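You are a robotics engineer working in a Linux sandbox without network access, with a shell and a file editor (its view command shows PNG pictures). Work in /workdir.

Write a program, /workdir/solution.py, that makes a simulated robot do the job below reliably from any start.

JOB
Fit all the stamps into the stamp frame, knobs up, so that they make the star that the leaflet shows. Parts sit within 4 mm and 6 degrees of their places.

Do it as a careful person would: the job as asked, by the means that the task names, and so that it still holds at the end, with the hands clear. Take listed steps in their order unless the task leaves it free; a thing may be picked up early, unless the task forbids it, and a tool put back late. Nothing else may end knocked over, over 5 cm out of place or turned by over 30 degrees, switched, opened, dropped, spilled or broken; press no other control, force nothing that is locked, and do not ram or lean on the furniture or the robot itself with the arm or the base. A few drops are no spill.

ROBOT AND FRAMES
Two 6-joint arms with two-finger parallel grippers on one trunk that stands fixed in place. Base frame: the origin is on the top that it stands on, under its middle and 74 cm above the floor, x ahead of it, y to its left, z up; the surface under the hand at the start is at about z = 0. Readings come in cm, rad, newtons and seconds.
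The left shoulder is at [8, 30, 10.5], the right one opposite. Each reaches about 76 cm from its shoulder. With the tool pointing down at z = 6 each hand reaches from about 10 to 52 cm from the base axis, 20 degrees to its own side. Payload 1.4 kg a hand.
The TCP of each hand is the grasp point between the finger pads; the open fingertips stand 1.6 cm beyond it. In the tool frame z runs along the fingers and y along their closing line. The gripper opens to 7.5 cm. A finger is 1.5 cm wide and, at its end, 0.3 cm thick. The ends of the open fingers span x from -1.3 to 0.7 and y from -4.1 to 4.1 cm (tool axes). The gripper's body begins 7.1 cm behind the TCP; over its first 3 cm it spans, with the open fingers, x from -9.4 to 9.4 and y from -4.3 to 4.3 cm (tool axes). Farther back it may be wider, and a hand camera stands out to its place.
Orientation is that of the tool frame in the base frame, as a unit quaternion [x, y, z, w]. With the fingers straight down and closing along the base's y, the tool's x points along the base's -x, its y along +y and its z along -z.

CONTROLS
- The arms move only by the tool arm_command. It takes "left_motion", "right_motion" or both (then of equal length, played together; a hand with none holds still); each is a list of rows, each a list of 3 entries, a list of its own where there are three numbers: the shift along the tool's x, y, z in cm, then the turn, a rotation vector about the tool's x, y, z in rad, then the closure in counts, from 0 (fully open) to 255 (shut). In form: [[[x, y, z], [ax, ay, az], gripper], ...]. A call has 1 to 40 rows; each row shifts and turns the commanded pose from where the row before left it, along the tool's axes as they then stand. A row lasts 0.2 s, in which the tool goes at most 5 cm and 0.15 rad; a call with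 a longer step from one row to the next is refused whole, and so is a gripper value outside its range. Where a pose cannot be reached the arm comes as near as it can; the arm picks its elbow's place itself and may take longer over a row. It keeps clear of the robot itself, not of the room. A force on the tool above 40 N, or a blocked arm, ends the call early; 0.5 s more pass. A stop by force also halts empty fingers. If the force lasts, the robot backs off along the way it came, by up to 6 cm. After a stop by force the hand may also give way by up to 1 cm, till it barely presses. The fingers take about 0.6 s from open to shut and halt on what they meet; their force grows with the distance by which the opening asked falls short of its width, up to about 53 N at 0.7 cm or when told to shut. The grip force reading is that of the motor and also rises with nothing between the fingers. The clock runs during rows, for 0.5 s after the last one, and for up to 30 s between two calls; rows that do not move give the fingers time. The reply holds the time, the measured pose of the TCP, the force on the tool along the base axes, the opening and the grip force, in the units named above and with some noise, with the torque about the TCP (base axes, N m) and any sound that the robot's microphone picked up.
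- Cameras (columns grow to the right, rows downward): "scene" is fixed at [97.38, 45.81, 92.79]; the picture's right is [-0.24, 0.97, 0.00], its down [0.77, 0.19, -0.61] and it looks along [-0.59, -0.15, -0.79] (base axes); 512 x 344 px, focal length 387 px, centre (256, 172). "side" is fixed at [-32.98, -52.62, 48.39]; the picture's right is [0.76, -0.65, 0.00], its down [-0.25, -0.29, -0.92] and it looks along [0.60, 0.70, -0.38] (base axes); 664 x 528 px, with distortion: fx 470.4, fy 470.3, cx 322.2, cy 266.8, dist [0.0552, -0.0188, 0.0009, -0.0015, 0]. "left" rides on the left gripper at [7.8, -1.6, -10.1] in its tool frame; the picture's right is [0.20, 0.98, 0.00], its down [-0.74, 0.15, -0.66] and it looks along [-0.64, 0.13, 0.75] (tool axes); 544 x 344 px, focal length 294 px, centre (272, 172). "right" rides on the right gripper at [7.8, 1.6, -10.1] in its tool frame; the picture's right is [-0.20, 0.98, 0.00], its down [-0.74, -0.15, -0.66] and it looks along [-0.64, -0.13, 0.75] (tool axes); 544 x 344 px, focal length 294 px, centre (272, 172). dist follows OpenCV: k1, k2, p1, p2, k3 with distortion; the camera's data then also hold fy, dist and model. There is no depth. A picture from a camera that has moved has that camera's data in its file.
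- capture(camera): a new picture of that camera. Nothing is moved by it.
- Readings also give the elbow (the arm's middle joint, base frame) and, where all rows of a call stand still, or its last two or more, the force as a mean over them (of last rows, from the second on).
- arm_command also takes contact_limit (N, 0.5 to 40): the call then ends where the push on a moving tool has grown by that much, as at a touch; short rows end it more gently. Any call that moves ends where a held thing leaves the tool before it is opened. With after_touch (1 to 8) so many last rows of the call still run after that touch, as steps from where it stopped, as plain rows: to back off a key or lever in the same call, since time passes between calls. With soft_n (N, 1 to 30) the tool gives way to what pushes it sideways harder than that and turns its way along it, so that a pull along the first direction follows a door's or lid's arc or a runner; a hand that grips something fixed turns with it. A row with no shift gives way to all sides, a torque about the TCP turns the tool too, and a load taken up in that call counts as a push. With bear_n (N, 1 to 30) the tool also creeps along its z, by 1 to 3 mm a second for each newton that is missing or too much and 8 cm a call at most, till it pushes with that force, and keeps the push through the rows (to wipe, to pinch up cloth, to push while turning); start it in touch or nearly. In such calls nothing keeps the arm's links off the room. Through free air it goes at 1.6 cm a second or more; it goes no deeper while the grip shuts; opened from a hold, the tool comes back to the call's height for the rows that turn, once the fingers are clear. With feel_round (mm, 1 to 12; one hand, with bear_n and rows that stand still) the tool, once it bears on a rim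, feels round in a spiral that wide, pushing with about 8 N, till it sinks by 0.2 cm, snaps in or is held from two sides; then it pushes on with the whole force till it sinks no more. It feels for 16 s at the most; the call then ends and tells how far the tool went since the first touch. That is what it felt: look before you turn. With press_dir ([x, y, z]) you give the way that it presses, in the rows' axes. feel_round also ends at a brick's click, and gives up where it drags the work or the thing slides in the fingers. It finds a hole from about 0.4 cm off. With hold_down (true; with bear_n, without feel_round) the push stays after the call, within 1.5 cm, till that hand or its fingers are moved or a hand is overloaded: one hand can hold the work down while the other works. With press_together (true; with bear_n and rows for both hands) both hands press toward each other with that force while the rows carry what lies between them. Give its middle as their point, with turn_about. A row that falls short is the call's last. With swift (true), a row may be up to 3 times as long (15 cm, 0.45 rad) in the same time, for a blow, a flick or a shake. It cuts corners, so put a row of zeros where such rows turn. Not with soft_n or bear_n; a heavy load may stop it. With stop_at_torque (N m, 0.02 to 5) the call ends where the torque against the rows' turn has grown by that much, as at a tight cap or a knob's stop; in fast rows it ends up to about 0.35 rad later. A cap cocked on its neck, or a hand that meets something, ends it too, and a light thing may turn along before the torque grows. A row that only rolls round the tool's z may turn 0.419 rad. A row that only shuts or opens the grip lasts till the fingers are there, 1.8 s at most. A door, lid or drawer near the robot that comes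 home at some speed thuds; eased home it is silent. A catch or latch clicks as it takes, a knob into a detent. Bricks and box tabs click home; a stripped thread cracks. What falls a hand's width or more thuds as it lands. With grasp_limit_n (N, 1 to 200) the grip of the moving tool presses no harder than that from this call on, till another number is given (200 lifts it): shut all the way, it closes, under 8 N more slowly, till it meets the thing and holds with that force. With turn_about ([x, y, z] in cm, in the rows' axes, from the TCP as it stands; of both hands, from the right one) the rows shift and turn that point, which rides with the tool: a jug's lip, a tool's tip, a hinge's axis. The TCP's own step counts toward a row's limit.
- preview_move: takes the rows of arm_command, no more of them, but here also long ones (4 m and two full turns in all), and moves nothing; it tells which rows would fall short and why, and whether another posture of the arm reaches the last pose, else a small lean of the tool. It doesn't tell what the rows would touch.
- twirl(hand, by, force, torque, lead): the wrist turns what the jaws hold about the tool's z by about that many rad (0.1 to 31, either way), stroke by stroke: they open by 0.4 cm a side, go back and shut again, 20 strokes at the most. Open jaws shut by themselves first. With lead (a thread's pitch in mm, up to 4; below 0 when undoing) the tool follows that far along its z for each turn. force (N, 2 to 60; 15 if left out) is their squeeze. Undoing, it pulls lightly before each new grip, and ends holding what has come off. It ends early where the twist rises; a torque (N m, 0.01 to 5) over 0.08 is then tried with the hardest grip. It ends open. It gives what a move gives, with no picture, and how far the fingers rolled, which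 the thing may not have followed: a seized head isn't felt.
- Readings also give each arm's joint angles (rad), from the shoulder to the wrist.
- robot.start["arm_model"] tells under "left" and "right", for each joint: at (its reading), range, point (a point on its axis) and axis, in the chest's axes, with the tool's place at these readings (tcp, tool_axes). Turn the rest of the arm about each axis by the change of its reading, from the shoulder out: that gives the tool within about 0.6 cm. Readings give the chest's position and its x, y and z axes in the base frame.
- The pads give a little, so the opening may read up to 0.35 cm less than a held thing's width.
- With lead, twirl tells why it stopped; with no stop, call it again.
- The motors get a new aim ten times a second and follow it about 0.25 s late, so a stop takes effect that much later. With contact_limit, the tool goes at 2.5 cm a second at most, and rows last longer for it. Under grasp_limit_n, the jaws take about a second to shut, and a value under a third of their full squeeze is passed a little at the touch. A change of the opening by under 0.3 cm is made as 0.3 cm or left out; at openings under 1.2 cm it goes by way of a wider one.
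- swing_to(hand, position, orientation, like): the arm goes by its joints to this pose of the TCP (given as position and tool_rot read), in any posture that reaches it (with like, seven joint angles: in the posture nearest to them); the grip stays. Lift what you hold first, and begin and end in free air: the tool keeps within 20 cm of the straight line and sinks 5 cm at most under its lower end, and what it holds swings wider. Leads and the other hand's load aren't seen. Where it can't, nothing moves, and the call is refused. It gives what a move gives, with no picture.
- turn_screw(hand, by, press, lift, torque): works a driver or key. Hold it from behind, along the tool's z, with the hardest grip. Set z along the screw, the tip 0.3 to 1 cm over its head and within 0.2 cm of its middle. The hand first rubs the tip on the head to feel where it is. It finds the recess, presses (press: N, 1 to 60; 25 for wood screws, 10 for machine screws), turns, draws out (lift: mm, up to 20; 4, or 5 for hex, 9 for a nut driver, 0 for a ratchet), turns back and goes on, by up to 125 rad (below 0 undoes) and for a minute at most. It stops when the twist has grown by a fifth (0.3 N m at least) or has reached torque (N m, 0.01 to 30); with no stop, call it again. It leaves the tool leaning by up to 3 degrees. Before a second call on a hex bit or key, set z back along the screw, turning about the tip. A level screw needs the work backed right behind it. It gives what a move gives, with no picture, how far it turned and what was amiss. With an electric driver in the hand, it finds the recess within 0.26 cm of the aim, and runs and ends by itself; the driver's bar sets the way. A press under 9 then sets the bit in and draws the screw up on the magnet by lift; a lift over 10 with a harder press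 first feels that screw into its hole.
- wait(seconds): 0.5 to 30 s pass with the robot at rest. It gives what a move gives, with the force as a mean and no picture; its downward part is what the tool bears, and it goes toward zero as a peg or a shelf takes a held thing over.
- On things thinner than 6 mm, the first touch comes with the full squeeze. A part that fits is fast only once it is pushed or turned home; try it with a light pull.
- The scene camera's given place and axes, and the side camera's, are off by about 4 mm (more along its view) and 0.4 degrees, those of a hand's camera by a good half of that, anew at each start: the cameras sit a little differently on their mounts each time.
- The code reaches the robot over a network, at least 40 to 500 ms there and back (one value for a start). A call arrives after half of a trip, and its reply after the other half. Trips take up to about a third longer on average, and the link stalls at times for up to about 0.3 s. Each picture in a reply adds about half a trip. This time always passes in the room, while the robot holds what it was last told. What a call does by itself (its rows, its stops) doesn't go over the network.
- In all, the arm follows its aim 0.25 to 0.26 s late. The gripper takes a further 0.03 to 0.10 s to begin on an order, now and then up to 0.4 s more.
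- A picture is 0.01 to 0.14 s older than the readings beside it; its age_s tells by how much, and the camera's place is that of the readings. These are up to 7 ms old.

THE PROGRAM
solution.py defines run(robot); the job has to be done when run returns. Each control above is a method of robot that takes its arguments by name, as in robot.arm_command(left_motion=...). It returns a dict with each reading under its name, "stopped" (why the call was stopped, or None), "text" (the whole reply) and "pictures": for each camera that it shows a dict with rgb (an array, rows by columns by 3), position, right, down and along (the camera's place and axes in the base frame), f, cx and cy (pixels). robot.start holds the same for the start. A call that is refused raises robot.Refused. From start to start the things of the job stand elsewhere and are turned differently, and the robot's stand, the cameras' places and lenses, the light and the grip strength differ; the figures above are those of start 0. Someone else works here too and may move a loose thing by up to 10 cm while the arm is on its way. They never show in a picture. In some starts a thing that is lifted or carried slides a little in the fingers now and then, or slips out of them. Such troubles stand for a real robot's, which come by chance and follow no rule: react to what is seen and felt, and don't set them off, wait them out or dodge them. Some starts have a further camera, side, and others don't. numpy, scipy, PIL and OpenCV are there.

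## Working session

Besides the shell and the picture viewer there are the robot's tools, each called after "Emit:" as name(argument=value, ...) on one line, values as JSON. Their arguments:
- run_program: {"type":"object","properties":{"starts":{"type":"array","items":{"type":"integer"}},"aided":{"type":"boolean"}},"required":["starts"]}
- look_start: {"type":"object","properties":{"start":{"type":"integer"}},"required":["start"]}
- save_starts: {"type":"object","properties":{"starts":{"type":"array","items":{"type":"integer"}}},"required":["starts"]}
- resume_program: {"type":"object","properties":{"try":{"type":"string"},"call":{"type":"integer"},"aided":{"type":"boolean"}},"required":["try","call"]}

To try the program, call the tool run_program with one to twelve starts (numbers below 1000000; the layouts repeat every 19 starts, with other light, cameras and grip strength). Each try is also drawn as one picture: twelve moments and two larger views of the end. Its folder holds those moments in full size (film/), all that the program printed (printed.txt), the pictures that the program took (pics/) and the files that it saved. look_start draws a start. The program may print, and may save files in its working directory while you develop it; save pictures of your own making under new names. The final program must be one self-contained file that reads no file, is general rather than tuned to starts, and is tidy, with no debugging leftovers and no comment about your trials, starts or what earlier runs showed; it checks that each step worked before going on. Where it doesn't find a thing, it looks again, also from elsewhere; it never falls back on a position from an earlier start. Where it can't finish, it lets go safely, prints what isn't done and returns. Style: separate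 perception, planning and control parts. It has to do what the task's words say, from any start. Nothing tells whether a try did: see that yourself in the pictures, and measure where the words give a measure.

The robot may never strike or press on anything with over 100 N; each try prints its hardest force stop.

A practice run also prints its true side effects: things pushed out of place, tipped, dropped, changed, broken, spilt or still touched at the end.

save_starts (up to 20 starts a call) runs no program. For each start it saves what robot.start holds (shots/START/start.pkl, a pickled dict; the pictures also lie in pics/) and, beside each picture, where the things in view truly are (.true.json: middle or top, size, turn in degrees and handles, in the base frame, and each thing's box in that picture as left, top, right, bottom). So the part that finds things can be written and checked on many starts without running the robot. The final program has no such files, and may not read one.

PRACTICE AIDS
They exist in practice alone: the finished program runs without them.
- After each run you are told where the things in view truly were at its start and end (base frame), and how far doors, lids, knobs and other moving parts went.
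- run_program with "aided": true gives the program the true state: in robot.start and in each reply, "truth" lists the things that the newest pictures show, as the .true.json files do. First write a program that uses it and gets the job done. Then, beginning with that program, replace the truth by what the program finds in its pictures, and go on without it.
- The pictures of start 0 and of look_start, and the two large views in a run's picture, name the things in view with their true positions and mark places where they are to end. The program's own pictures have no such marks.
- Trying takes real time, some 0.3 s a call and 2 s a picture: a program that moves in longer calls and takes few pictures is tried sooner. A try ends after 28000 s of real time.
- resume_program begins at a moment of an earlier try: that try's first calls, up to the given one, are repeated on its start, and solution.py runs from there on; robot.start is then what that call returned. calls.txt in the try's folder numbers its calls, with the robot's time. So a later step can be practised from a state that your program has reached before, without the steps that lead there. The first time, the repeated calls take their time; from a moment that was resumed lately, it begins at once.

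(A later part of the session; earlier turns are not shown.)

```bash
cd /workdir && cat src/h_control.py
```

```text
# ======================================================================================
# Control: driving the arms
# ======================================================================================

FRICTION = np.array([5, 13, 10.5, 7.5, 7.5, 6]) / 1000      # how far each joint trails its command
BRISK, GENTLE, ROW_TURN, MOST_ROWS = 4.0, 1.5, 0.135, 40    # cm and rad a row, rows a call
EMPTY_GRIP = 0.7                  # narrower than this, the fingers hold no knob


class Setback(Exception):
    """A step did not work, and the job has to be planned anew from where it stands."""


class Driver:
    """Sends the arms along paths, and keeps the world in step with the readings and pictures."""

    def __init__(self, robot, world):
        self.robot, self.world = robot, world
        self.told = {arm: arm.joints for arm in world.arms.values()}
        self.closure = dict.fromkeys(self.told, 0)
        self.parked = set()

    def look(self, arm):
        return self.world.observe(arm, self.robot.capture(camera=arm.side)["pictures"][arm.side])

    def send(self, arm, twists, **options):
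        rows = [[twist[:3].tolist(), twist[3:].tolist(), self.closure[arm]] for twist in twists]
        try:
            reply = self.robot.arm_command(**{arm.side + "_motion": rows}, **options)
        except self.robot.Refused as refusal:
            self.told[arm] = arm.joints
            raise Setback(str(refusal)) from refusal
        for each in self.told:
            each.opening = reply[each.side + "_grip_width"]
            each.moved_to(read_pose(reply, each.side))
        if reply["stopped"] or "out of reach" in reply["text"] or "would meet" in reply["text"]:
            self.told[arm] = arm.joints
            raise Setback(reply["stopped"] or "the arm fell short")
        if self.world.held_by(arm) and arm.opening < EMPTY_GRIP:
            raise Setback("the stamp has slipped out")

    def set_opening(self, arm, opening):
        """Sets the opening that the fingers take from the next row on."""
        self.closure[arm] = round(255 * (1 - opening / FULL_OPENING))

    def grip(self, arm, opening):
        self.set_opening(arm, opening)
        self.send(arm, np.zeros((2, 6)))

    def follow(self, arm, legs, pace=1.0):
        """Runs along legs of true poses, each joint's command leading by that joint's friction."""
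        stops = [arm.joints]
        for leg in legs:
            q = np.vstack([stops[-1], arm.readings_for(leg[1:])])
            tools = chain(arm.base, q)[0]
            twists = to_twist(inverse(tools[:-1]) @ tools[1:])
            step = pace * np.where(leg[1:, 2, 3] < TRAVEL_HEIGHT - 2.5, GENTLE, BRISK)
            rows = np.r_[0, np.maximum(norm(twists[:, :3]) / step, norm(twists[:, 3:]) / ROW_TURN).cumsum()]
            if rows[-1] > 0.02 or leg is legs[-1]:
                shares = np.linspace(0, rows[-1], 2 + int(rows[-1]))[1:]
                stops += list(stack(*(np.interp(shares, rows, joint) for joint in q.T)))
            if rows[-1] > 2:
                stops.append(stops[-1])
        change = np.diff(stops, axis=0) / FRICTION
        commands = stops[1:] + FRICTION * change / (np.abs(change) + 0.12)
        self.parked.discard(arm)
        self.play(arm, commands)
        self.told[arm] = self.told[arm] + 0.3 * np.clip(arm.joints - stops[-1], -FRICTION, FRICTION)

    def play(self, arm, commands):
        """Sends joint commands as rows; a step that is too long for one row is split."""
        joints = [self.told[arm]]
        for command in commands:
            twist = to_twist(inverse(chain(arm.base, joints[-1])[0]) @ chain(arm.base, command)[0])
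            parts = 1 + int(max(norm(twist[:3]) / 4.7, norm(twist[3:]) / 0.145))
            joints += list(np.linspace(joints[-1], command, parts + 1)[1:])
        tools = chain(arm.base, np.array(joints))[0]
        twists = to_twist(inverse(tools[:-1]) @ tools[1:])
        for first in range(0, len(twists), MOST_ROWS):
            self.told[arm] = joints[min(first + MOST_ROWS, len(twists))]
            self.send(arm, twists[first:first + MOST_ROWS])

    def shift(self, arm, tool, pace=1.0):
        self.follow(arm, [straight(arm.placed(), tool)], pace)

    def touch_down(self, arm):
        """Lowers the tool until it, or what it holds, rests on something."""
        tool = arm.placed()
        step = np.r_[-0.5 * tool[2, :3], 0, 0, 0]
        self.parked.discard(arm)
        try:
            self.send(arm, np.tile(step, (int(np.clip(2 * (tool[2, 3] - 2), 1, MOST_ROWS)), 1)),
                      contact_limit=10)
        except Setback:
            pass
        self.told[arm] = arm.joints

    def come_down(self, arm, tool):
        """Goes from a viewing pose to above the tool's pose, and down to it."""
        self.follow(arm, [straight(arm.placed(), hovering(tool)), straight(hovering(tool), tool)])

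    def space(self, arm):
        others = [other.solids() for other in self.told if other is not arm]
        return Space(self.world, arm, max(arm.opening, PICK_OPENING), others)

    def travel(self, arm, goal):
        """Goes to a goal at travel height; False, and nothing moves, if no way there is free."""
        space = self.space(arm)
        legs = space.clearance(goal[None])[0] > 0 and space.route(goal)
        if legs:
            self.follow(arm, legs)
        return bool(legs)

    def park(self, arm):
        if arm not in self.parked:
            self.set_opening(arm, 0)
            if any(self.travel(arm, tool) for tool in parking_poses(self.world, arm)):
                self.parked.add(arm)

    def clear_for(self, arm):
        for other in self.told:
            if other is not arm:
                self.park(other)


# ======================================================================================
# Control: the job
# ======================================================================================

MOST_STEPS, MOST_SETBACKS, MOST_RETRIES, MOST_VIEWS = 110, 40, 3, 45
NEAR_KNOB = 3.2                   # the height over the grip from which the last look is taken
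OVER_PLATES, INSIDE, TOUCHING = PLATE + 0.35, 0.35, 0.08     # heights of a stamp over the floor


class Job:
    def __init__(self, robot):
        self.world = World(robot.start)
        self.planner, self.driver = Planner(self.world), Driver(robot, self.world)
        self.active = self.world.arms["left"]
        self.retries = 0          # with the stamp that is held, in its present grip
        self.unfound = []         # the shapes that the last search left lacking
        for arm in self.world.arms.values():
            self.world.observe(arm, robot.start["pictures"][arm.side])

    def use(self, arm):
        self.active = arm
        self.driver.clear_for(arm)

    def search(self):
        """Looks over the table from ever new places until nothing is lacking."""
        search, holding = Search(self.world), self.world.held_by(self.active)
        for _ in range(MOST_VIEWS):
            lacking = self.world.lacking()
            if all(shape in self.unfound or holding and shape.is_stamp for shape in lacking):
                return
            for arm, tool in search.views(self.active):
                if (arm is self.active or not holding) \
                        and self.planner.space(arm, 0).clearance(tool[None])[0] > 0:
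                    self.use(arm)
                    self.driver.set_opening(arm, 0)
                    if self.driver.travel(arm, tool):
                        self.driver.look(arm)
                        search.note(arm)
                        break
        self.unfound = self.world.lacking()

    def go_to_view(self, arm, tool):
        """Travels to where the camera shows the spot at which the tool is to work."""
        views = [viewing(tool, farther) for farther in (0, 3, 6)] + [hovering(tool)]
        if not any(self.driver.travel(arm, view) for view in views):
            raise Setback("no way is free")

    def see(self, arm, *bodies):
        """Takes a picture in which these bodies have to show, from a little aside at need."""
        for aside in (0, 1, -2):
            if aside:
                self.driver.shift(arm, pose(0.4 * Z) @ arm.placed() @ level_pose(0, 0, 0.03 * aside))
            fits = self.driver.look(arm).fits
            unseen = [body for body in bodies if not any(body in (b, b.parent) for b in fits)]
            if not unseen:
                return
            if any(body.missed for body in unseen):
                break
        raise Setback(f"the {unseen[0].shape.name} one isn't where it was expected")

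    def pick(self, move):
        arm, stamp, driver = move.arm, move.stamp, self.driver

        def aim(since, allowed):
            tool = stamp.placed() @ move.grip
            if stamp.missed or misfit(stamp.shape, stamp.placed(), since) > allowed \
                    or not self.planner.space(arm, PICK_OPENING, [stamp]).lets_down(tool, -0.3):
                raise Setback("the stamp lies differently than planned")
            return tool

        self.use(arm)
        driver.set_opening(arm, PICK_OPENING)
        self.go_to_view(arm, stamp.placed() @ move.grip)
        before = stamp.placed()
        self.see(arm, stamp)
        aim(before, 2.5)
        driver.come_down(arm, stamp.placed() @ raised(move.grip, NEAR_KNOB))
        before = stamp.placed()
        driver.look(arm)
        tool = aim(before, 1.0)
        for _ in range(3):
            driver.shift(arm, tool)
            if norm(arm.placed()[:3, 3] - tool[:3, 3]) < 0.2:
                break
        if norm(arm.placed()[:3, 3] - tool[:3, 3]) > 0.45:
            raise Setback("the fingers did not get to the knob")
        driver.grip(arm, 0)
        if not EMPTY_GRIP < arm.opening < 2 * KNOB_RADIUS + 0.4:
            raise Setback("the fingers did not close on the knob")
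        self.world.take_up(stamp, arm)
        driver.shift(arm, hovering(arm.placed()))
        driver.look(arm)

    def steer(self, move, goal, tolerance, looks):
        """Brings the held stamp to goal() by readings and pictures; returns what it is off by."""
        arm, stamp = move.arm, move.stamp

        def error():
            corners = plate_corners(stamp.shape, stamp.placed()) - plate_corners(stamp.shape, wanted)
            return max(norm(corners[:, :2]).max(), np.abs(corners[:, 2]).max() / 3)

        wanted = goal()
        for _ in range(looks):
            for _ in range(4):
                self.driver.shift(arm, wanted @ inverse(stamp.pose))
                if error() < 0.8 * tolerance:
                    break
            self.see(arm, *((stamp, self.world.frame) if move.place else ()))
            wanted = goal()
            if error() < tolerance:
                break
        return error()

    def put_in_frame(self, move):
        arm, stamp, frame, planner = move.arm, move.stamp, self.world.frame, self.planner

        def goal(height, room=ENTRY_ROOM):
            return (frame.placed() @ pose(height * Z) @ planner.entry(move.place, stamp, room)[0]
                    @ move.turn)

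        def lower(height):
            """Takes the stamp straight down, and checks that all its corners get there."""
            placed = inverse(frame.placed()) @ stamp.placed()
            level = level_pose(*placed[:2, 3], yaw_of(placed), FRAME_FLOOR + height)
            self.driver.shift(arm, frame.placed() @ level @ inverse(stamp.pose), 0.4)
            self.see(arm, stamp)
            corners = plate_corners(stamp.shape, inverse(frame.placed()) @ stamp.placed())
            if corners[:, 2].max() > FRAME_FLOOR + height + 0.42:
                raise Setback("the stamp has caught on an edge")

        expected = goal(0)
        self.go_to_view(arm, expected @ inverse(stamp.pose))
        self.see(arm, stamp, frame)
        if misfit(stamp.shape, goal(0), expected) > 1.5 or FRAME in self.world.lacking():
            raise Setback("the frame has moved")
        room = planner.entry(move.place, stamp)[1]
        if room < 0:
            raise Setback("the place has no room")
        self.driver.come_down(arm, goal(OVER_PLATES + 0.5) @ inverse(stamp.pose))
        if self.steer(move, lambda: goal(OVER_PLATES), np.clip(0.5 * room, 0.06, 0.2), 4) > max(room, 0.15):
            raise Setback("the stamp could not be lined up")
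        lower(INSIDE)
        if self.steer(move, lambda: goal(INSIDE, SNUG_ROOM), 0.08, 2) > 0.3:
            raise Setback("the stamp did not get to its place")
        lower(TOUCHING)
        self.let_go(arm)
        if planner.seated().get(move.place) is not stamp:
            raise Setback("the stamp does not sit in its place")

    def put_on_table(self, move):
        arm, stamp = move.arm, move.stamp
        self.go_to_view(arm, move.spot @ inverse(stamp.pose))
        self.driver.look(arm)
        if not (norm(self.planner.free_spots(stamp)[0] - move.spot[:3, 3]) < 2.5).any():
            raise Setback("the spot is not free")
        self.driver.come_down(arm, raised(move.spot @ inverse(stamp.pose), 1.0))
        self.steer(move, lambda: move.spot, 0.15, 2)
        self.let_go(arm)

    def let_go(self, arm):
        stamp = self.world.held_by(arm)
        self.world.put_down(stamp)
        self.driver.grip(arm, RELEASE_OPENING)
        self.go_to_view(arm, arm.placed())
        self.see(arm, stamp)

    def recover(self):
        """Gets the active hand back up after a setback, and notes a stamp that it has lost."""
        arm = self.active
        stamp = self.world.held_by(arm)
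        if stamp and arm.opening < EMPTY_GRIP:
            self.world.lose(stamp)
        if not self.world.held_by(arm) and arm.placed()[2, 3] < TRAVEL_HEIGHT - 2:
            self.driver.grip(arm, max(RELEASE_OPENING, arm.opening + 0.4 * (arm.opening < PICK_OPENING - 0.5)))
        if arm.placed()[2, 3] < TRAVEL_HEIGHT - 1 or stamp:
            self.driver.shift(arm, hovering(arm.placed()))
            self.driver.look(arm)

    def inspect(self):
        """Looks at the whole frame once more; True if every stamp still sits in its place."""
        since = self.world.pictures
        arm, middle = self.active, self.world.frame.placed()[:3, 3]
        self.driver.set_opening(arm, 0)
        ahead = np.arctan2(*(middle - arm.base)[1::-1])
        for heading in ahead + np.array([0.7, -0.7, 0, 1.3, -1.3]):
            back = about(Z, heading) @ (-2 * X)
            if self.driver.travel(arm, tool_pose(middle + back + 14 * Z, heading, 0.15)):
                self.driver.look(arm)
            if all(stamp.last_seen > since for stamp in self.planner.in_frame()):
                break
        return not self.planner.open_places()

    def step(self):
        """Does the next thing that the job needs; True once it is done."""
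        world, planner = self.world, self.planner
        if world.frame and not planner.open_places() and self.inspect():
            return True
        self.search()
        stamp = world.held_by(self.active)
        if stamp:
            self.retries += 1
            move = self.retries <= MOST_RETRIES and planner.move_for(stamp)
        else:
            move = world.frame and world.leaflet and planner.open_places() and planner.next_move()
            if not move:
                self.unfound = []
                raise Setback("no stamp can be fetched")
            self.attempt(self.pick, move)
            stamp, self.retries = move.stamp, 0
            move = (move.place and planner.to_frame(stamp, [move.place], PLACING_TILTS[-1])
                    or planner.move_for(stamp))
        if not (move := move or planner.to_table(stamp)):
            raise Setback("the stamp can't be put anywhere")
        self.attempt(self.put_in_frame if move.place else self.put_on_table, move)
        return False

    def attempt(self, action, move):
        try:
            action(move)
        except Setback:
            self.planner.failed.append(move)
            raise

    def work(self):
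        setbacks, recovered = 0, True
        for _ in range(MOST_STEPS):
            try:
                if not recovered:
                    self.recover()
                recovered = True
                if self.step():
                    return
            except (Setback, np.linalg.LinAlgError) as setback:
                print("Setback:", setback)
                setbacks, recovered = setbacks + 1, False
                if setbacks > MOST_SETBACKS:
                    return

    def put_aside(self):
        """Lays a held stamp on a free spot of the table."""
        stamp = self.world.held_by(self.active)
        if stamp and (move := self.planner.to_table(stamp)):
            self.put_on_table(move)

    def set_down(self):
        """Lowers a held stamp right where it is and lets go of it."""
        if self.world.held_by(self.active):
            self.driver.touch_down(self.active)
            self.let_go(self.active)

    def finish(self):
        """Lets go of what is held, takes the hands away and tells what is left undone."""
        parkings = [functools.partial(self.driver.park, arm) for arm in self.world.arms.values()]
        for action in (self.recover, self.put_aside, self.set_down, self.recover, *parkings):
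            try:
                action()
            except Setback as setback:
                print("Setback:", setback)
        seats = self.planner.seated()
        undone = [place.colour for place in self.planner.places if place not in seats]
        print("Not in place: " + ", ".join(undone) if undone else "All stamps sit in their places.")


def run(robot):
    job = Job(robot)
    job.work()
    job.finish()
```

```bash
cd /workdir && cat src/c_robot.py src/d_pictures.py
```

```text
# ======================================================================================
# The robot's build
# ======================================================================================

SHOULDER, UPPER_ARM, FOREARM, WRIST_LINK, ELBOW_BEND = (2.0, 10.5), 26.4, 25.22, 7.4, 0.24
WRIST = np.array([[-4.44, 0, -16.6]])        # where the last two axes meet, in the tool frame
DOWN = np.diag([-1.0, 1, -1])                # fingers down, camera on the side of the robot
FULL_OPENING = 7.5
# A finger's cross-sections from its tip up: z, x of its back, x of its front, thickness.
FINGER = np.array([[1.57, -0.02, 0.69, 0.15], [1.26, -0.69, 0.7, 0.2], [-0.03, -1.79, 0.72, 0.42],
                   [-1.49, -2.76, 0.75, 0.67], [-4.73, -4.9, 0.82, 1.95], [-6.6, -8.5, 0.9, 2.6],
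                   [-9.0, -8.5, 0.9, 2.6]])


def chain(base, q):
    """The tool's pose and a point and the direction of each joint's axis, for joint angles q."""
    heading = about(Z, -q[..., 0])
    out, sideways = heading[..., 0], heading[..., 1]
    pitch = np.cumsum(q[..., 1:4], -1)
    points = [base + 0 * out, base + SHOULDER[0] * out + SHOULDER[1] * Z]
    for length, angle in ((UPPER_ARM, pitch[..., :1]), (FOREARM, pitch[..., 1:2] - ELBOW_BEND),
                          (WRIST_LINK, pitch[..., 2:])):
        points.append(points[-1] + length * (np.sin(angle) * out + np.cos(angle) * Z))
    wrist = heading @ about(Y, pitch[..., 2] - np.pi)
    tool = wrist @ about(X, q[..., 4] - QUARTER) @ about(Z, q[..., 5]) @ DOWN
    axes = [0 * out - Z, sideways, sideways, sideways, wrist[..., 0], -tool[..., 2]]
    return (pose(points[-1] - tool @ WRIST[0], tool),
            np.stack(points + points[-1:], -2), np.stack(axes, -2))


def joints_of(base, tool):
    """The joint angles that put the tool at this pose; beyond reach the arm is stretched."""
    wrist = apply(tool, WRIST)[..., 0, :] - base
    azimuth = np.arctan2(wrist[..., 1], wrist[..., 0])
    M = about(Z, -azimuth) @ tool[..., :3, :3] @ DOWN
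    pitch = np.pi + np.arctan2(M[..., 0, 2], M[..., 2, 2])
    out = norm(wrist[..., :2]) - WRIST_LINK * np.sin(pitch) - SHOULDER[0]
    up = wrist[..., 2] - WRIST_LINK * np.cos(pitch) - SHOULDER[1]
    bend = np.arccos(np.clip((out ** 2 + up ** 2 - UPPER_ARM ** 2 - FOREARM ** 2)
                             / (2 * UPPER_ARM * FOREARM), -1, 1))
    shoulder = np.arctan2(out, up) - np.arctan2(FOREARM * np.sin(bend),
                                                UPPER_ARM + FOREARM * np.cos(bend))
    return stack(-azimuth, shoulder, bend + ELBOW_BEND, pitch - shoulder - bend - ELBOW_BEND,
                 QUARTER - np.arcsin(np.clip(M[..., 1, 2], -1, 1)),
                 np.arctan2(M[..., 1, 0], M[..., 1, 1]))


def tool_pose(position, heading, tilt=0.0):
    """Fingers down and closing level, then tilted so that they point along the heading."""
    return pose(position, about(Z, heading) @ about(Y, -tilt) @ DOWN)


def read_pose(reply, side):
    return pose(reply[side + "_position"],
                Rotation.from_quat(reply[side + "_tool_rot"]).as_matrix())


def finger_corners(opening, sign):
    """Corners (section, corner, 3) of one finger: inner back, inner front, outer front and back."""
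    z, back, front, thickness = FINGER.T
    inner, outer = sign * opening / 2, sign * (opening / 2 + thickness)
    return np.stack([stack(back, inner, z), stack(front, inner, z),
                     stack(front, outer, z), stack(back, outer, z)], 1)


def fingers_shape(opening):
    """The fingers' outline as the hand's camera sees it."""
    edges = []
    for sign in (1, -1):
        corners = finger_corners(opening, sign)
        line = np.vstack([corners[3::-1, 0], corners[:5, 2]])
        edges.append(edge_samples(line, 0.25, X, closed=False))
    return Shape("fingers", np.vstack(edges), {}, np.zeros((0, 12, 4)))


def hand_hulls(opening):
    """Convex point sets, in the tool frame, that cover what the hand hides from its camera."""
    rail = (-9, 0.8), (-5, 5), (-7.4, -9)
    carriage = (-9, 0.8), (opening / 2 - 3.9, opening / 2 + 3), (-6.65, -9)
    hulls = [np.array(list(itertools.product(*extent))) for extent in (rail, carriage)]
    for sign in (1, -1):
        corners = finger_corners(opening, sign)
        hulls += [corners[k:k + 2].reshape(-1, 3) for k in range(len(corners) - 1)]
    return hulls


# ======================================================================================
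# Perception: pictures and the fitting of shapes to them
# ======================================================================================

DIRECTIONS = 12                   # edges are sorted into so many directions
# Hue (degrees in the plane of log R/G and log B/G), its spread, and the least saturation.
HUES = {"blue": (122, 30, 0.2), "teal": (183, 25, 0.3), "red": (-2, 17, 0.3),
        "yellow": (-82, 15, 0.4), "wood": (-42, 20, 0.38)}


def ramp(values, low, high):
    return np.clip((values - low) / (high - low), 0, 1)


def camera_pose(shot):
    axes = np.array([shot["right"], shot["down"], shot["along"]]).T
    return pose(shot["position"], Rotation.from_matrix(axes).as_matrix())


class Picture:
    """One picture of a hand's camera, with the maps that the fitting reads."""

    def __init__(self, shot):
        rgb = cv2.GaussianBlur(shot["rgb"].astype(np.float32), (0, 0), 0.6)
        self.focal, self.centre = shot["f"], np.array([shot["cx"], shot["cy"]]) - 0.5
        self.size = np.array(rgb.shape[1::-1])
        self.lab = cv2.cvtColor(rgb / 255, cv2.COLOR_RGB2Lab)
        self.colours = self.colour_maps(rgb)
        self.noise, self.texture, self.edge_distance = self.edge_maps()
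        self.clear = np.pad(np.ones(self.size[::-1] - 6, np.uint8), 3)

    @staticmethod
    def colour_maps(rgb):
        level = np.log(rgb + 12)
        a, b = level[..., 0] - level[..., 1], level[..., 2] - level[..., 1]
        hue, saturation = np.degrees(np.arctan2(b, a)), np.hypot(a, b)
        maps = {name: ramp(np.abs((hue - middle + 180) % 360 - 180), 1.4 * spread, 0.7 * spread)
                * ramp(saturation, 0.7 * least, 1.3 * least)
                for name, (middle, spread, least) in HUES.items()}
        maps["white"] = ramp(saturation, 0.4, 0.2) * ramp(rgb.max(2), 45, 80)
        return maps

    def edge_maps(self):
        """The grain, how busy each spot is, and the distance to an edge of each direction."""
        gx, gy = cv2.Sobel(self.lab, -1, 1, 0) / 8, cv2.Sobel(self.lab, -1, 0, 1) / 8
        xx, yy, xy = (cv2.GaussianBlur(np.einsum("ijk,ijk->ij", a, b), (0, 0), 0.7)
                      for a, b in ((gx, gx), (gy, gy), (gx, gy)))
        angle, strength = np.arctan2(2 * xy, xx - yy) / 2, np.sqrt(np.hypot(xx - yy, 2 * xy))
        noise = max(0.35, float(np.median(strength)))
        v, u = np.indices(strength.shape, np.float32)
        dx, dy = np.cos(angle), np.sin(angle)
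        crest = strength > 3 * noise
        for s in (1, -1):
            crest &= strength >= cv2.remap(strength, u + s * dx, v + s * dy, cv2.INTER_LINEAR)
        bins = np.where(crest, np.floor(angle / np.pi * DIRECTIONS) % DIRECTIONS, -1)
        distance = [cv2.distanceTransform(((bins != k) & (bins != (k - 1) % DIRECTIONS))
                                          .astype(np.uint8), cv2.DIST_L2, 3)
                    for k in range(DIRECTIONS)]
        return noise, cv2.blur(crest.astype(np.float32), (21, 21)), np.array(distance)

    def cover(self, hulls, clear=0):
        """Rules out (or in) the pixels behind convex point sets, given in the camera's frame."""
        for hull in hulls:
            outline = cv2.convexHull(np.round(self.pixels(hull)).astype(np.int32))
            cv2.fillConvexPoly(self.clear, outline, clear)
            cv2.polylines(self.clear, [outline], True, clear, 9)

    def pixels(self, points):
        return self.centre + self.focal * points[..., :2] / np.maximum(points[..., 2:], 0.05)

    def cells(self, points):
        """Array indices of the pixels that show these points of the camera's frame."""
        uv = np.clip(self.pixels(points) + 0.5, 0, self.size - 1).astype(int)
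        return uv[..., 1], uv[..., 0]

    def shows(self, points):
        return self.clear[self.cells(points)] > 0

    def share(self, colour, points, unseen=0.0):
        """How much of the points (..., n, 3) shows the colour."""
        cells = self.cells(points)
        return np.where(self.clear[cells], self.colours[colour][cells], unseen).mean(-1)

    def edge_gap(self, points, normals):
        """How many pixels each point lies from an edge that runs across its normal."""
        bins = np.round(np.arctan2(normals[..., 1], normals[..., 0]) / np.pi * DIRECTIONS)
        return self.edge_distance[(bins.astype(int) % DIRECTIONS, *self.cells(points))]

    def nearest_edges(self, pixels, normals, spread):
        """Along each normal: how far off the likeliest edge lies, and how clear it is (0 to 1)."""
        steps = np.arange(-7, 7.1, 0.5)
        line = pixels[:, None] + steps[:, None] * normals[:, None]
        aside = normals[:, None, ::-1] * [1.5, -1.5]
        profile = sum(cv2.remap(self.lab, (line + k * aside).astype(np.float32), None,
                                cv2.INTER_CUBIC, borderMode=cv2.BORDER_REPLICATE)
                      for k in (-1, 0, 1)) / 3
        slope = norm(profile[:, 2:] - profile[:, :-2])
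        before, here, after = slope[:, :-2], slope[:, 1:-1], slope[:, 2:]
        offset = steps[2:-2] + (before - after) / np.minimum(before - 2 * here + after, -1e-6) / 4
        peak = (here >= before) & (here >= after)
        merit = peak * here / (here + 10 * self.noise) * np.exp(-(steps[2:-2] / spread) ** 2 / 2)
        best = np.arange(len(pixels)), merit.argmax(1)
        clarity = here[best] ** 2 / (here[best] ** 2 + (3 * self.noise) ** 2)
        return np.where(peak[best], offset[best], 0), clarity * peak[best]


@dataclass
class Fit:
    """A shape fitted to a picture, as a twist in its own frame from where it was expected."""
    twist: np.ndarray
    information: np.ndarray       # what the edges alone say about the twist
    pull: np.ndarray              # that information times the twist that they ask for
    seen: float                   # the share of its outline that is in view
    matched: float                # the share of that which lies on edges of the picture
    colour: float                 # the share of its patches in view that have their colour
    surprise: float               # how far the twist is from the expected, in deviations
    doubt: float                  # how many pixels off it could have been expected

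    @property
    def convincing(self):
        """The wider the search and the poorer the colour (as in glare), the more must match."""
        needed = 0.55 + 0.13 * ramp(self.doubt, 2, 8) + 0.12 * ramp(self.colour, 0.5, 0.2)
        return self.matched > needed and self.surprise < 6


def facing_edges(shape, eye):
    """The edge samples that face an eye given in the shape's frame, a knob's outline included."""
    edges = shape.edges[((eye - shape.edges[:, 0]) * shape.edges[:, 2]).sum(1) > 0]
    if shape.is_stamp and norm(eye[:2]) > 0.3 * eye[2]:
        aside = (KNOB_RADIUS - 0.05) * unit(np.cross(eye, Z))
        edges = np.vstack([edges, [(s * aside + z * Z, Z, 0.5 * unit(eye))
                                   for s in (1, -1) for z in (2.8, 3.2, 3.6)]])
    return edges


def likeness(picture, shape, edges, poses, tolerance):
    """How well the shape at each pose (in the camera's frame) agrees with the picture."""
    rotations = np.swapaxes(poses[:, :3, :3], 1, 2)
    points, tangents = apply(poses, edges[:, 0]), edges[:, 1] @ rotations
    along = tangents[..., :2] * points[..., 2:] - points[..., :2] * tangents[..., 2:]
    reach = 1.5 + tolerance * picture.focal / np.maximum(points[..., 2], 1)
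    near = np.maximum(0, 1 - picture.edge_gap(points, along[..., ::-1] * [1, -1]) / reach)
    facing = ((edges[:, 2] @ rotations) * points).sum(-1) < 0
    score = (np.where(picture.shows(points), near, 0.35) * facing).sum(1) / (facing.sum(1) + 1e-9)
    for colour, patch in shape.patches.items():
        score += 0.6 * picture.share(colour, apply(poses, patch), 0.4) / len(shape.patches)
        if shape.around is not None:
            score -= 0.3 * picture.share(colour, apply(poses, shape.around), 0.3)
    return score


def edge_rates(picture, placed, edges):
    """Pixels and normals of the edge samples, and how a twist of the shape moves them across."""
    points, tangents = apply(placed, edges[:, 0]), edges[:, 1] @ placed[:3, :3].T
    along = unit(tangents[:, :2] * points[:, 2:] - points[:, :2] * tangents[:, 2:])
    normals = along[:, ::-1] * [1, -1]
    across = np.c_[normals, -(normals * points[:, :2]).sum(1) / points[:, 2]]
    across = (across * picture.focal / points[:, 2:]) @ placed[:3, :3]
    return picture.pixels(points), normals, np.c_[across, np.cross(edges[:, 0], across)]


def rough_twist(picture, shape, edges, expected, covariance, rates, doubt):
    """Scatters twists over the uncertainty, then again and again closer round the best of them."""
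    random = np.random.default_rng(0)
    prior, stiffness = np.linalg.inv(covariance), rates.T @ rates / len(rates)
    size = apply(expected, edges[:, 0])[:, 2].mean() / picture.focal
    edges, best, spread = edges[::max(1, len(edges) // 45)], np.zeros((1, 6)), 1.5 * covariance
    for pixels in np.geomspace(doubt, 1, 3 + int(1.3 * np.log2(doubt))):
        scatter = random.standard_normal((int(min(150 + 20 * pixels, 600)), 6))
        twists = np.vstack([best, np.resize(best, scatter.shape) + scatter @ np.linalg.cholesky(spread).T])
        score = likeness(picture, shape, edges, expected @ from_twist(twists), 0.7 * pixels * size)
        best = twists[np.argsort(0.002 * ((twists @ prior) * twists).sum(1) - score)[:len(twists) // 20]]
        spread = np.linalg.inv(3 * prior + stiffness / (0.3 * pixels) ** 2)
    return best[0]


def fit_shape(picture, shape, expected, covariance, blockers):
    """Fits a shape expected at a pose in the camera's frame; None if too little of it shows."""
    def in_view(placed, points, own):
        points = apply(placed, points)
        shown = picture.shows(points)
        solids = np.vstack([blockers, move_solids(placed, shape.solids, -own)])
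        shown[shown] = in_sight(np.zeros(3), points[shown], solids)
        return shown

    def view(twist):
        placed = expected @ from_twist(twist)
        edges = facing_edges(shape, inverse(placed)[:3, 3])
        return placed, edges[in_view(placed, edges[:, 0], 0.09)], len(edges)

    twist, prior = np.zeros(6), np.linalg.inv(covariance)
    placed, edges, total = view(twist)
    if len(edges) < 12:
        return None
    rates = edge_rates(picture, placed, edges)[2]
    doubt = np.sqrt(((rates @ covariance) * rates).sum(1).mean())
    if doubt > 2:
        twist = rough_twist(picture, shape, edges, expected, covariance, rates, doubt)
    for step, spread in enumerate(np.minimum([2.5, 2.5, 2, 1.5, 1.2], 1 + doubt)):
        if step % 2 == 0:
            placed, edges, total = view(twist)
            if len(edges) < 12:
                return None
        pixels, normals, rates = edge_rates(picture, expected @ from_twist(twist), edges)
        offsets, clarity = picture.nearest_edges(pixels, normals, spread)
        wanted = offsets + rates @ twist
        for _ in range(3):
            misses = wanted - rates @ twist
            weights = clarity * norm(edges[:, 2]) / (1 + (misses / (0.6 * spread)) ** 2)
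            information, pull = rates.T @ (rates * weights[:, None]), rates.T @ (weights * wanted)
            twist = np.linalg.solve(information + prior, pull)
    placed = expected @ from_twist(twist)
    shades = [picture.colours[colour][picture.cells(apply(placed, patch))][in_view(placed, patch, 0.2)]
              for colour, patch in shape.patches.items()]
    shades = np.concatenate(shades + [[0.5]])
    matched = ramp(picture.edge_gap(apply(placed, edges[:, 0]), normals), 2.5, 1.5)
    return Fit(twist, information, pull, len(edges) / total,
               float(np.mean(matched * ramp(np.abs(misses), 2.0, 1.0))),
               float(shades.mean()), float(np.sqrt(twist @ prior @ twist)), doubt)


def likely_poses(picture, camera, shape, spots, stances, count):
    """The best few poses of a shape, among these stances at these spots, no two of them alike."""
    if not len(spots):
        return []
    edges, to_camera = shape.edges[::max(1, len(shape.edges) // 75)], inverse(camera) @ pose(spots)
    scores = np.array([likeness(picture, shape, edges, to_camera @ stance, 0.4 + shape.radius / 20)
                       for stance in stances])
    found = []
    while len(found) < count and scores.max() > 0.7:
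        k, spot = np.unravel_index(scores.argmax(), scores.shape)
        found.append(pose(spots[spot]) @ stances[k])
        turns = (stances[k] @ shape.like_turns)[:, :3, :3]
        alike = np.einsum("aij,bij->ab", stances[:, :3, :3], turns).max(1) > 2.85
        scores[np.ix_(alike, norm(spots - spots[spot]) < 3)] = 0
    return found


def level_stances(shape):
    """The ways in which a thing may stand on the table."""
    if shape is LEAFLET:
        return level_pose(0, 0, np.radians(np.arange(-12, 13, 4)))
    return level_pose(0, 0, np.radians(np.arange(0, 360 / shape.turns, 10 if shape.radius < 6 else 5)))


def fallen_stances(shape):
    """The ways in which a dropped stamp may lie, about the middle of its plate."""
    rotations = [about(Z, heading) @ about(X, slope) @ about(Z, yaw - heading)
                 for slope, count in ((0, 1), (0.35, 6), (0.75, 10), (1.15, 14), (1.57, 16), (2.0, 14), (2.4, 10))
                 for heading in np.arange(count) * 2 * np.pi / count
                 for yaw in np.radians(np.arange(0, 360 / shape.turns, 18))]
    return pose((0, 0, 0), np.array(rotations)) @ pose(-Z)
```

```bash
cd /workdir && cat src/e_world.py
```

```text
# ======================================================================================
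# Perception: where the arms and the things truly are
# ======================================================================================

JOINTS = [0, 1, 3, 4, 5, 6]       # the readings that stand for a joint
# Deviations of a pose: x, y, z, and turns about x, y, z.
LEVEL = np.array([1.0, 1.0, 0.02, 0.002, 0.002, 0.15])         # lies flat, roughly there
ASKEW = np.array([1.0, 1.0, 0.7, 0.2, 0.2, 0.15])              # may rest on something
NUDGED = np.array([0.7, 0.7, 0, 0, 0, 0.08])
BRUSHED = np.array([0.03, 0.03, 0, 0, 0, 0.006])               # by a stamp that is put in beside it
GRIPPED = np.array([0.1, 0.1, 0.08, 0.01, 0.01, 0.025])
SLIPPED = np.array([0.15, 0.15, 0.45, 0.04, 0.04, 0.1])
RELEASED = np.array([0.12, 0.12, 0.015, 0.002, 0.002, 0.03])
SURE_VOTE, SURE_LEAD = 2.0, 0.25
FIT_ERROR = {"frame": (0.025, 0.0015), "leaflet": (0.6, 0.03), "fingers": (0.04, 0.02)}


class Filter:
    """A Kalman filter over nodes, each of which owns a block of the state."""

    def __init__(self):
        self.covariance, self.nodes = np.zeros((0, 0)), []

    def add(self, node, deviation):
        size = len(self.covariance)
        node.block = slice(size, size + len(deviation))
        self.covariance = np.pad(self.covariance, (0, len(deviation)))
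        self.nodes.append(node)
        self.loosen(node, deviation)

    def loosen(self, node, deviation, keep=1.0):
        """Adds doubt about a node; with keep under 1, what was known of it fades."""
        keep = np.broadcast_to(keep, len(deviation))
        self.covariance[node.block] *= keep[:, None]
        self.covariance[:, node.block] *= keep
        self.covariance[node.block, node.block] += np.diag(np.square(deviation))

    def spread(self, rates):
        return rates @ self.covariance @ rates.T

    def update(self, rates, information, pull, error):
        cross = self.covariance @ rates.T
        gain = cross @ np.linalg.inv(np.eye(6) + information @ (rates @ cross + error))
        self.covariance -= gain @ information @ cross.T
        self.covariance = (self.covariance + self.covariance.T) / 2
        change = gain @ pull
        for node in self.nodes:
            node.correct(change[node.block])


@dataclass(eq=False)
class Body:
    """A rigid thing whose pose is estimated relative to what carries it (None: the table)."""
    shape: Shape
    parent: object
    pose: np.ndarray
    block: slice = None
    sightings: int = 0
    last_seen: int = -1           # the number of the last picture that it was fitted in
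    missed: bool = False          # the last good look at its place did not show it
    handled: bool = False         # a hand has been at it, so it may lie anyhow

    def correct(self, change):
        self.pose = self.pose @ from_twist(change)

    def placed(self):
        return self.pose if self.parent is None else self.parent.placed() @ self.pose

    def rates(self, size):
        """The body's twist in the base frame for a change of each element of the state."""
        rates = np.zeros((6, size)) if self.parent is None else self.parent.rates(size)
        rates[:, self.block] += adjoint(self.placed())
        return rates

    def solids(self, growth=0.0):
        return move_solids(self.placed(), self.shape.solids, growth)


class ArmModel:
    """Maps an arm's joint readings to where its tool truly is."""
    OFFSET, PLAY, SAG, STAND = slice(0, 6), slice(6, 12), slice(12, 18), slice(18, 24)
    PLAY_DEVIATION = np.array([0.003, 0.0015, 0.002, 0.0025, 0.0025, 0.0025])
    DEVIATION = np.r_[0.015, 0.015, 0.02, 0.045, 0.045, 0.045, PLAY_DEVIATION,
                      0, 0.008, 0.015, 0.01, 0.01, 0, 1.0, 0.3, 0.7, 0.008, 0.012, 0]

    def __init__(self, side, start, estimator):
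        build, tool = start["arm_model"][side], read_pose(start, side)
        self.side, self.filter, self.block = side, estimator, None
        self.base = np.r_[build["point"][0][:2], 0]
        self.limits = np.array(build["range"])[JOINTS].T
        self.error = np.zeros(24)
        self.joints, self.opening = joints_of(self.base, tool), start[side + "_grip_width"]
        self.mount = inverse(tool) @ camera_pose(start["pictures"][side])
        self.camera, self.fingers = Body(None, self, self.mount), Body(None, self, pose())
        estimator.add(self, self.DEVIATION)
        estimator.add(self.camera, [0.22] * 3 + [0.005] * 3)
        estimator.add(self.fingers, [0.06] * 3 + [0.002] * 3)

    def correct(self, change):
        self.error += change

    def moved_to(self, tool):
        """Takes in a new reading. The play in a joint is drawn anew as that joint moves."""
        joints = joints_of(self.base, tool)
        keep, moved = np.ones(24), np.abs(joints - self.joints)
        keep[self.PLAY] = 0.3 + 0.7 * np.exp(-moved / 0.06)
        self.joints, self.error = joints, self.error * keep
        drift = 0.02 * min(1, moved.max())
        self.filter.loosen(self, self.DEVIATION * np.sqrt(1 - keep ** 2 + drift ** 2), keep)

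    def stand(self):
        return pose(self.base) @ from_twist(self.error[self.STAND]) @ pose(-self.base)

    def levers(self, q):
        tool, points, axes = chain(self.base, q)
        return (np.cross(apply(tool, WRIST + 3.6 * Z) - points, -Z) * axes).sum(-1) / 30

    def deflection(self, q):
        return self.error[self.OFFSET] + self.error[self.PLAY] + self.error[self.SAG] * self.levers(q)

    def links(self, q):
        """As chain, but as the arm truly stands at these readings."""
        tool, points, axes = chain(self.base, q + self.deflection(q))
        stand = self.stand()
        return stand @ tool, apply(stand, points), axes

    def placed(self):
        return self.links(self.joints)[0]

    def readings_for(self, tool):
        q = joints_of(self.base, inverse(self.stand()) @ tool)
        return q - self.deflection(q - self.deflection(q))

    def rates(self, size):
        _, points, axes = self.links(self.joints)
        turns = np.vstack([np.cross(points, axes).T, axes.T])
        rates = np.zeros((6, size))
        rates[:, self.block] = np.hstack([turns, turns, turns * self.levers(self.joints),
                                          adjoint(pose(self.base))])
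        return rates

    def solids(self, q=None):
        """Boxes around the arm's links and its hand, as it stands or at other readings."""
        tool, points, axes = self.links(self.joints if q is None else q)
        solids = [move_solids(tool, box((-9.4, 9.4), (-5.5, 5.5), (-20, -6))),
                  move_solids(tool, box((-5, 1), (-5, 5), (-6, 1.6)))]
        for a, b in zip(points[1:4], points[2:5]):
            along = unit(b - a)
            link = pose(a, np.array([np.cross(axes[1], along), axes[1], along]).T)
            solids.append(move_solids(link, box((-5, 5), (-4.5, 4.5), (-4, norm(b - a) + 4))))
        return np.array(solids)


class World:
    """All that the pictures have shown so far."""

    def __init__(self, start):
        self.filter = Filter()
        self.arms = {side: ArmModel(side, start, self.filter) for side in ("left", "right")}
        self.frame, self.leaflet, self.stamps = None, None, []
        self.pictures = 0
        self.red_on_right = 0.0   # votes read off the leaflet's view from above
        self.frame_lead = np.zeros(4)     # of the frame's pose over those a rim's width away
        self.fixtures = np.array([prism(circle(6.8), 0, 14), prism(circle(4), 14, 120)] +
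                                 [prism(circle(4.5) + arm.base[:2], 0, 14)
                                  for arm in self.arms.values()])

    def things(self):
        return [body for body in (self.frame, self.leaflet, *self.stamps) if body]

    def solids(self, but=None):
        """The room that the robot's fixed parts and the things at known places take."""
        return np.vstack([self.fixtures] + [body.solids() for body in self.things()
                                            if body is not but and not body.missed])

    def held_by(self, arm):
        return next((stamp for stamp in self.stamps if stamp.parent is arm), None)

    def lacking(self):
        """The shapes of which not all are known to be somewhere."""
        found = [body.shape for body in self.things() if body.sightings > 1 and not body.missed]
        return [shape for shape in (LEAFLET, FRAME, *STAMPS.values())
                if found.count(shape) < (4 if shape.is_stamp and shape.name != "yellow" else 1)
                or shape is FRAME and self.frame_lead.min() < SURE_LEAD
                or shape is LEAFLET and abs(self.red_on_right) < SURE_VOTE]

    def doubts(self):
        """Points near which another look is called for, each with how near."""
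        lacking = self.lacking()
        doubts = [(body.placed()[:3, 3], 8 if body.missed or body is self.frame else 4)
                  for body in self.things()
                  if body.shape in lacking and (body.missed or body.sightings < 2 or body is self.frame)]
        if self.leaflet and LEAFLET in lacking:
            doubts.append((apply(self.leaflet.placed(), np.array([[-3, -PLAN_MIDDLE[0], 0]]))[0], 4))
        return doubts

    def support(self, point):
        """What a stamp at this point lies on (the frame, or None for the table), and how high."""
        if self.frame and np.abs(apply(inverse(self.frame.placed()), point[None])[0, :2]).max() \
                < FRAME_OUTER / 2:
            return self.frame, FRAME_FLOOR
        return None, 0.0

    def take_up(self, stamp, arm):
        self.rehome(stamp, arm, GRIPPED)
        stamp.handled = True

    def put_down(self, stamp):
        """Lays a held stamp flat on what is under it."""
        parent, height = self.support(stamp.placed()[:3, 3])
        under = parent.placed() if parent else pose()
        placed = inverse(under) @ stamp.placed()
        self.rehome(stamp, parent, RELEASED, under @ level_pose(*placed[:2, 3], yaw_of(placed), height))

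    def lose(self, stamp):
        self.put_down(stamp)
        stamp.missed = True

    def rehome(self, body, parent, deviation, placed=None):
        """Hands a body over to another carrier and forgets how exactly it was known."""
        placed = body.placed() if placed is None else placed
        body.parent, body.pose = parent, placed if parent is None else inverse(parent.placed()) @ placed
        self.filter.loosen(body, deviation, keep=0.0)
        if body is self.frame:
            self.frame_lead[:] = 0

    def observe(self, arm, shot):
        self.pictures += 1
        arm.moved_to(camera_pose(shot) @ inverse(arm.mount))
        if held := self.held_by(arm):
            self.filter.loosen(held, GRIPPED / 5)
            for body in (self.frame, *self.stamps):
                reach = held.shape.radius + body.shape.radius
                if body is not held and held.placed()[2, 3] < FRAME_FLOOR + PLATE \
                        and norm(body.placed()[:3, 3] - held.placed()[:3, 3]) < reach:
                    self.filter.loosen(body, BRUSHED)
        look = Look(self, arm, Picture(shot))
        look.find_fingers()
        aim = apply(arm.camera.placed(), np.array([20 * Z]))[0]
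        unmatched = [body for body in sorted(self.things(), key=lambda b: look.rank(b, aim))
                     if not look.follow(body, patient=False)]
        for body in unmatched:
            look.follow(body, patient=True)
        for shape in self.lacking():
            look.discover(shape)
        for stamp in self.stamps:
            if stamp.missed and stamp.handled and stamp.shape in self.lacking():
                look.find_fallen(stamp)
        if self.leaflet and self.leaflet.last_seen == self.pictures:
            self.red_on_right += look.read_plan()
        return look


class Look:
    """Brings the world up to date with one picture."""

    def __init__(self, world, arm, picture):
        self.world, self.arm, self.picture, self.filter = world, arm, picture, world.filter
        self.fits = {}

    @staticmethod
    def rank(body, aim):
        return norm(body.placed()[:3, 3] - aim) + {FRAME: -12, LEAFLET: 99}.get(body.shape, 0)

    def blockers(self, subject):
        """The solids that may hide part of a body, in the camera's frame."""
        world, eye = self.world, self.arm.camera.placed()[:3, 3]
        growth = 0.25 if subject.shape is FRAME else -0.04
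        way = subject.placed()[:3, 3] - eye
        solids = [world.fixtures] + [arm.solids() for arm in world.arms.values() if arm is not self.arm]
        for body in world.things():
            offset = body.placed()[:3, 3] - eye
            aside = norm(offset - way * np.clip(offset @ way / (way @ way), 0, 1))
            if body is not subject and not body.missed \
                    and aside < body.shape.radius + subject.shape.radius + 3:
                solids.append(body.solids(0.15 if body.parent is self.arm else growth))
        return move_solids(inverse(self.arm.camera.placed()), np.vstack(solids))

    def relative_rates(self, body):
        """How the state moves the body, in its own frame, as the camera sees it."""
        size = len(self.filter.covariance)
        own = np.zeros((6, size)) if body.block is None else body.rates(size)
        return adjoint(inverse(body.placed())) @ (own - self.arm.camera.rates(size))

    def fit_error(self, body):
        """The covariance of what a fit gets wrong; a stamp's size tells its distance poorly."""
        error = np.diag(np.repeat(FIT_ERROR.get(body.shape.name, (0.03, 0.012)), 3) ** 2)
        if body.shape.is_stamp:
            eye = (inverse(body.placed()) @ self.arm.camera.placed())[:3, 3]
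            error[:3, :3] += np.outer(eye, eye) * (0.06 / body.shape.radius) ** 2
        return error

    def fit(self, body, slack=0 * LEVEL):
        covariance = self.filter.spread(self.relative_rates(body)) + np.diag(slack ** 2)
        covariance += np.diag(np.repeat(FIT_ERROR.get(body.shape.name, (0.04, 0.008)), 3) ** 2)
        return fit_shape(self.picture, body.shape, inverse(self.arm.camera.placed()) @ body.placed(),
                         covariance, self.blockers(body))

    def realign(self, frame, fit):
        """The frame's edges run side by side, so its fit may be a rim's width off: weighs that."""
        world = self.world
        for _ in range(3):
            here = frame.pose @ from_twist(fit.twist)
            here = level_pose(*here[:2, 3], yaw_of(here))
            rivals = [Body(FRAME, None, here @ pose((FRAME_OUTER - FRAME_INNER) / 2 * way))
                      for way in (X, -X, Y, -Y)]
            fits = [self.fit(rival, NUDGED / 4) or fit for rival in rivals]
            world.frame_lead += min(1, fit.seen / 0.35) * (fit.matched - np.array([f.matched for f in fits]))
            best = world.frame_lead.argmin()
            if world.frame_lead[best] > -0.04:
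                break
            world.rehome(frame, None, LEVEL / 3, rivals[best].pose)
            fit = self.fit(frame) or fits[best]
        return fit

    def accept(self, body, fit):
        if body.shape is FRAME and self.world.frame_lead.min() < SURE_LEAD:
            fit = self.realign(body, fit)
        distrust = 1 + 20 * max(0, 0.8 - fit.matched) + 2 * (body.sightings == 0)
        self.filter.update(self.relative_rates(body), fit.information, fit.pull,
                           distrust ** 2 * self.fit_error(body))
        body.sightings, body.last_seen, body.missed = body.sightings + 1, self.world.pictures, False
        self.fits[body] = fit

    def find_fingers(self):
        """Finds where the fingers are from the camera, then leaves their pixels out."""
        fingers = self.arm.fingers
        fingers.shape = fingers_shape(self.arm.opening)
        if self.arm.opening > 2 and fingers.sightings < 6:
            covariance = self.filter.spread(self.relative_rates(fingers)) + np.eye(6) * 1e-5
            fit = fit_shape(self.picture, fingers.shape, inverse(self.arm.camera.pose) @ fingers.pose,
                            covariance, np.zeros((0, 12, 4)))
            if fit and fit.matched > 0.7:
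                self.accept(fingers, fit)
        to_camera = inverse(self.arm.camera.pose) @ fingers.pose
        self.picture.cover([apply(to_camera, hull) for hull in hand_hulls(self.arm.opening)])
        if held := self.world.held_by(self.arm):
            knob = np.vstack([at_height(circle(0.3), z) for z in (PLATE - 0.3, KNOB_TOP + 0.5)])
            self.picture.cover([apply(inverse(self.arm.camera.pose) @ held.pose, knob)], 1)

    def distance(self, body):
        return norm(body.placed()[:3, 3] - self.arm.camera.placed()[:3, 3])

    def follow(self, body, patient):
        """Fits a known body; False if that needs patience: shifted poses, or a body that is gone."""
        points = apply(inverse(self.arm.camera.placed()) @ body.placed(), body.shape.edges[:, 0])
        fit = self.distance(body) < 65 and self.picture.shows(points).mean() > 0.06 and self.fit(body)
        if not fit:
            return True
        if fit.seen < (0.25 if body.shape.is_stamp else 0.12 if fit.doubt > 2.5 else 0.04):
            return body.shape is not FRAME
        if fit.convincing and (fit.matched > 0.8 or self.distance(body) > 30):
            self.accept(body, fit)
            return True
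        if patient:
            plain = fit.seen > (0.4 if body.shape.is_stamp else 0.2)
            if plain and self.find_shifted(body, fit):
                return True
            if fit.convincing:
                self.accept(body, fit)
            elif plain and self.distance(body) < 45 and fit.matched < 0.4 + 0.15 * (fit.colour < 0.15):
                body.missed = not isinstance(body.parent, ArmModel)
        return patient

    def find_shifted(self, body, fit):
        """Looks for a poorly fitting body ever farther from its place; True if it fits better there."""
        slacks = [SLIPPED if body.parent is self.arm else NUDGED / 3]
        if not fit.convincing:
            slacks += [NUDGED, ASKEW] if body.shape.is_stamp else [NUDGED]
        for slack in slacks:
            wider = self.fit(body, slack)
            if wider and wider.convincing and wider.matched > max(0.7, fit.matched + 0.15):
                self.filter.loosen(body, slack)
                if body.shape is FRAME and slack is NUDGED:
                    self.world.frame_lead[:] = 0
                self.accept(body, wider)
                return True
        if body.shape is FRAME and fit.matched < 0.7 and not body.missed:
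            body.missed = True
            self.discover(FRAME, fit.matched + 0.2)
            body.missed = False
        return body in self.fits

    def search_spots(self, shape):
        """Where on the table such a thing could be, going by colour."""
        camera = self.arm.camera.placed()
        x = np.arange(44, 62, 1.0) if shape is LEAFLET else np.arange(-4, 72, 0.8)
        spots = stack(x[:, None], camera[1, 3] + np.arange(-50, 50, x[1] - x[0]), 0).reshape(-1, 3)
        spots = spots[norm(spots - camera[:3, 3]) < 55]
        colour, patch = next(iter(shape.patches.items()))
        if shape is not LEAFLET:
            patch = at_height(circle(0.42 * shape.radius, 8), PLATE)
        probes = apply(inverse(camera) @ pose(spots), patch)
        likely = self.picture.share(colour, probes) > (0.45 if shape.is_stamp else 0.2)
        if colour == "white":
            likely &= self.picture.texture[self.picture.cells(probes)].mean(-1) > 0.05
        spots = spots[likely]
        if shape.is_stamp and len(spots):
            known = self.world.solids()
            spots = spots[distance_to(known, spots + Z) > 0.8]
            spots = spots[in_sight(camera[:3, 3], spots + PLATE * Z, known)]
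        return spots if shape.is_stamp else spots[::2]

    def discover(self, shape, least=0.0):
        """Searches the picture for things of a shape that stand on the table and aren't known yet."""
        if not shape.is_stamp and not self.has_room(shape, None):
            return
        finds = []
        for guess in likely_poses(self.picture, self.arm.camera.placed(), shape, self.search_spots(shape),
                                  level_stances(shape), 6 if shape.is_stamp else 3):
            fit = self.fit(Body(shape, None, guess), LEVEL)
            if fit and fit.convincing and fit.matched > least and fit.colour > 0.35 * shape.is_stamp \
                    and fit.seen > (0.6 if shape.is_stamp else 0.25):
                finds.append((fit.matched, guess @ from_twist(fit.twist)))
        for _, found in sorted(finds, key=lambda find: -find[0]):
            eye = self.arm.camera.placed()[:3, 3]
            spot = eye + (found[:3, 3] - eye) * eye[2] / (eye[2] - found[2, 3])
            body = Body(shape, None, level_pose(*spot[:2], yaw_of(found)))
            fit = self.fit(body, LEVEL) if self.has_room(shape, body.pose) else None
            if fit and fit.convincing:
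                self.accept(self.enrol(body), fit)

    def find_fallen(self, stamp):
        """Searches round a missed stamp's last place for it, however it may lie."""
        shape, camera, steps = stamp.shape, self.arm.camera.placed(), np.arange(-16, 16, 0.7)
        spots = stamp.placed()[:3, 3] * [1, 1, 0] + stack(steps[:, None], steps, 2.4).reshape(-1, 3)
        spots = spots[norm(spots - camera[:3, 3]) < 36]
        probes = spots[:, None] + circle(0.3 * shape.radius, 8) @ camera[:3, :2].T
        known = np.vstack([self.world.fixtures, self.world.leaflet.solids()] +
                          [other.solids(0.3) for other in self.world.stamps
                           if other.shape is shape and not other.missed])
        explained = ~in_sight(camera[:3, 3], 1.4 * probes - 0.4 * camera[:3, 3], known)
        local = apply(inverse(camera), probes)
        colour = self.picture.colours[shape.name][self.picture.cells(local)] * self.picture.shows(local)
        if shape.name == "white":
            colour *= self.picture.texture[self.picture.cells(local)] > 0.05
        shares = (colour * ~explained).mean(1)
        best = np.argsort(-shares)[:60]
        finds = []
        for guess in likely_poses(self.picture, camera, shape, spots[best[shares[best] > 0.45]],
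                                  fallen_stances(shape), 10):
            body = Body(shape, None, guess)
            for slack in (1.4 * ASKEW, ASKEW / 2):
                if fit := self.fit(body, slack):
                    body.pose = body.pose @ from_twist(fit.twist)
            lowest = apply(body.pose, shape.edges[:, 0])[:, 2].min()
            if fit and fit.matched > 0.72 and fit.seen > 0.55 and -0.8 < lowest < 5 \
                    and self.has_room(shape, body.pose):
                finds.append((fit.matched * fit.seen ** 0.3, body.pose))
        if finds:
            found = max(finds, key=lambda find: find[0])[1]
            self.world.rehome(stamp, self.world.support(found[:3, 3])[0], ASKEW, found)
            stamp.sightings = 0
            if fit := self.fit(stamp):
                self.accept(stamp, fit)

    def has_room(self, shape, placed):
        """Whether such a thing can be there, beside all that is known."""
        if not shape.is_stamp:
            return all(body.missed or body.shape is not shape for body in self.world.things())
        core = apply(placed, at_height(np.vstack([0.5 * shape.outline, [0, 0]]), 1.0))
        return distance_to(self.world.solids(), core).min() > 0

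    def enrol(self, body):
        """Enters a newly found body, in the place of a missed one of its shape if there is one."""
        world = self.world
        missed = [known for known in world.things() if known.shape is body.shape and known.missed]
        if missed:
            known = min(missed, key=lambda b: norm(b.placed()[:3, 3] - body.pose[:3, 3]))
            placed = min(body.pose @ body.shape.like_turns,
                         key=lambda T: abs(yaw_of(inverse(known.placed()) @ T)))
            world.rehome(known, None, LEVEL, placed)
            return known
        self.filter.add(body, LEVEL)
        if body.shape.is_stamp:
            world.stamps.append(body)
        else:
            setattr(world, body.shape.name, body)
        return body

    def read_plan(self):
        """Votes on whether the leaflet's view from above has red on the right of white."""
        placed = inverse(self.arm.camera.placed()) @ self.world.leaflet.placed()
        vote = 0.0
        for place in star_places():
            if place.colour in ("red", "teal"):
                spot = place.nominal[:2, 3] + circle(1.1, 6)
                points = apply(placed, on_leaflet(PLAN_MIDDLE + spot * PLAN_SIDE / FRAME_OUTER))
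                redder = self.picture.share("red", points) - self.picture.share("teal", points)
                vote += redder if place.colour == "red" else -redder
        return vote
```

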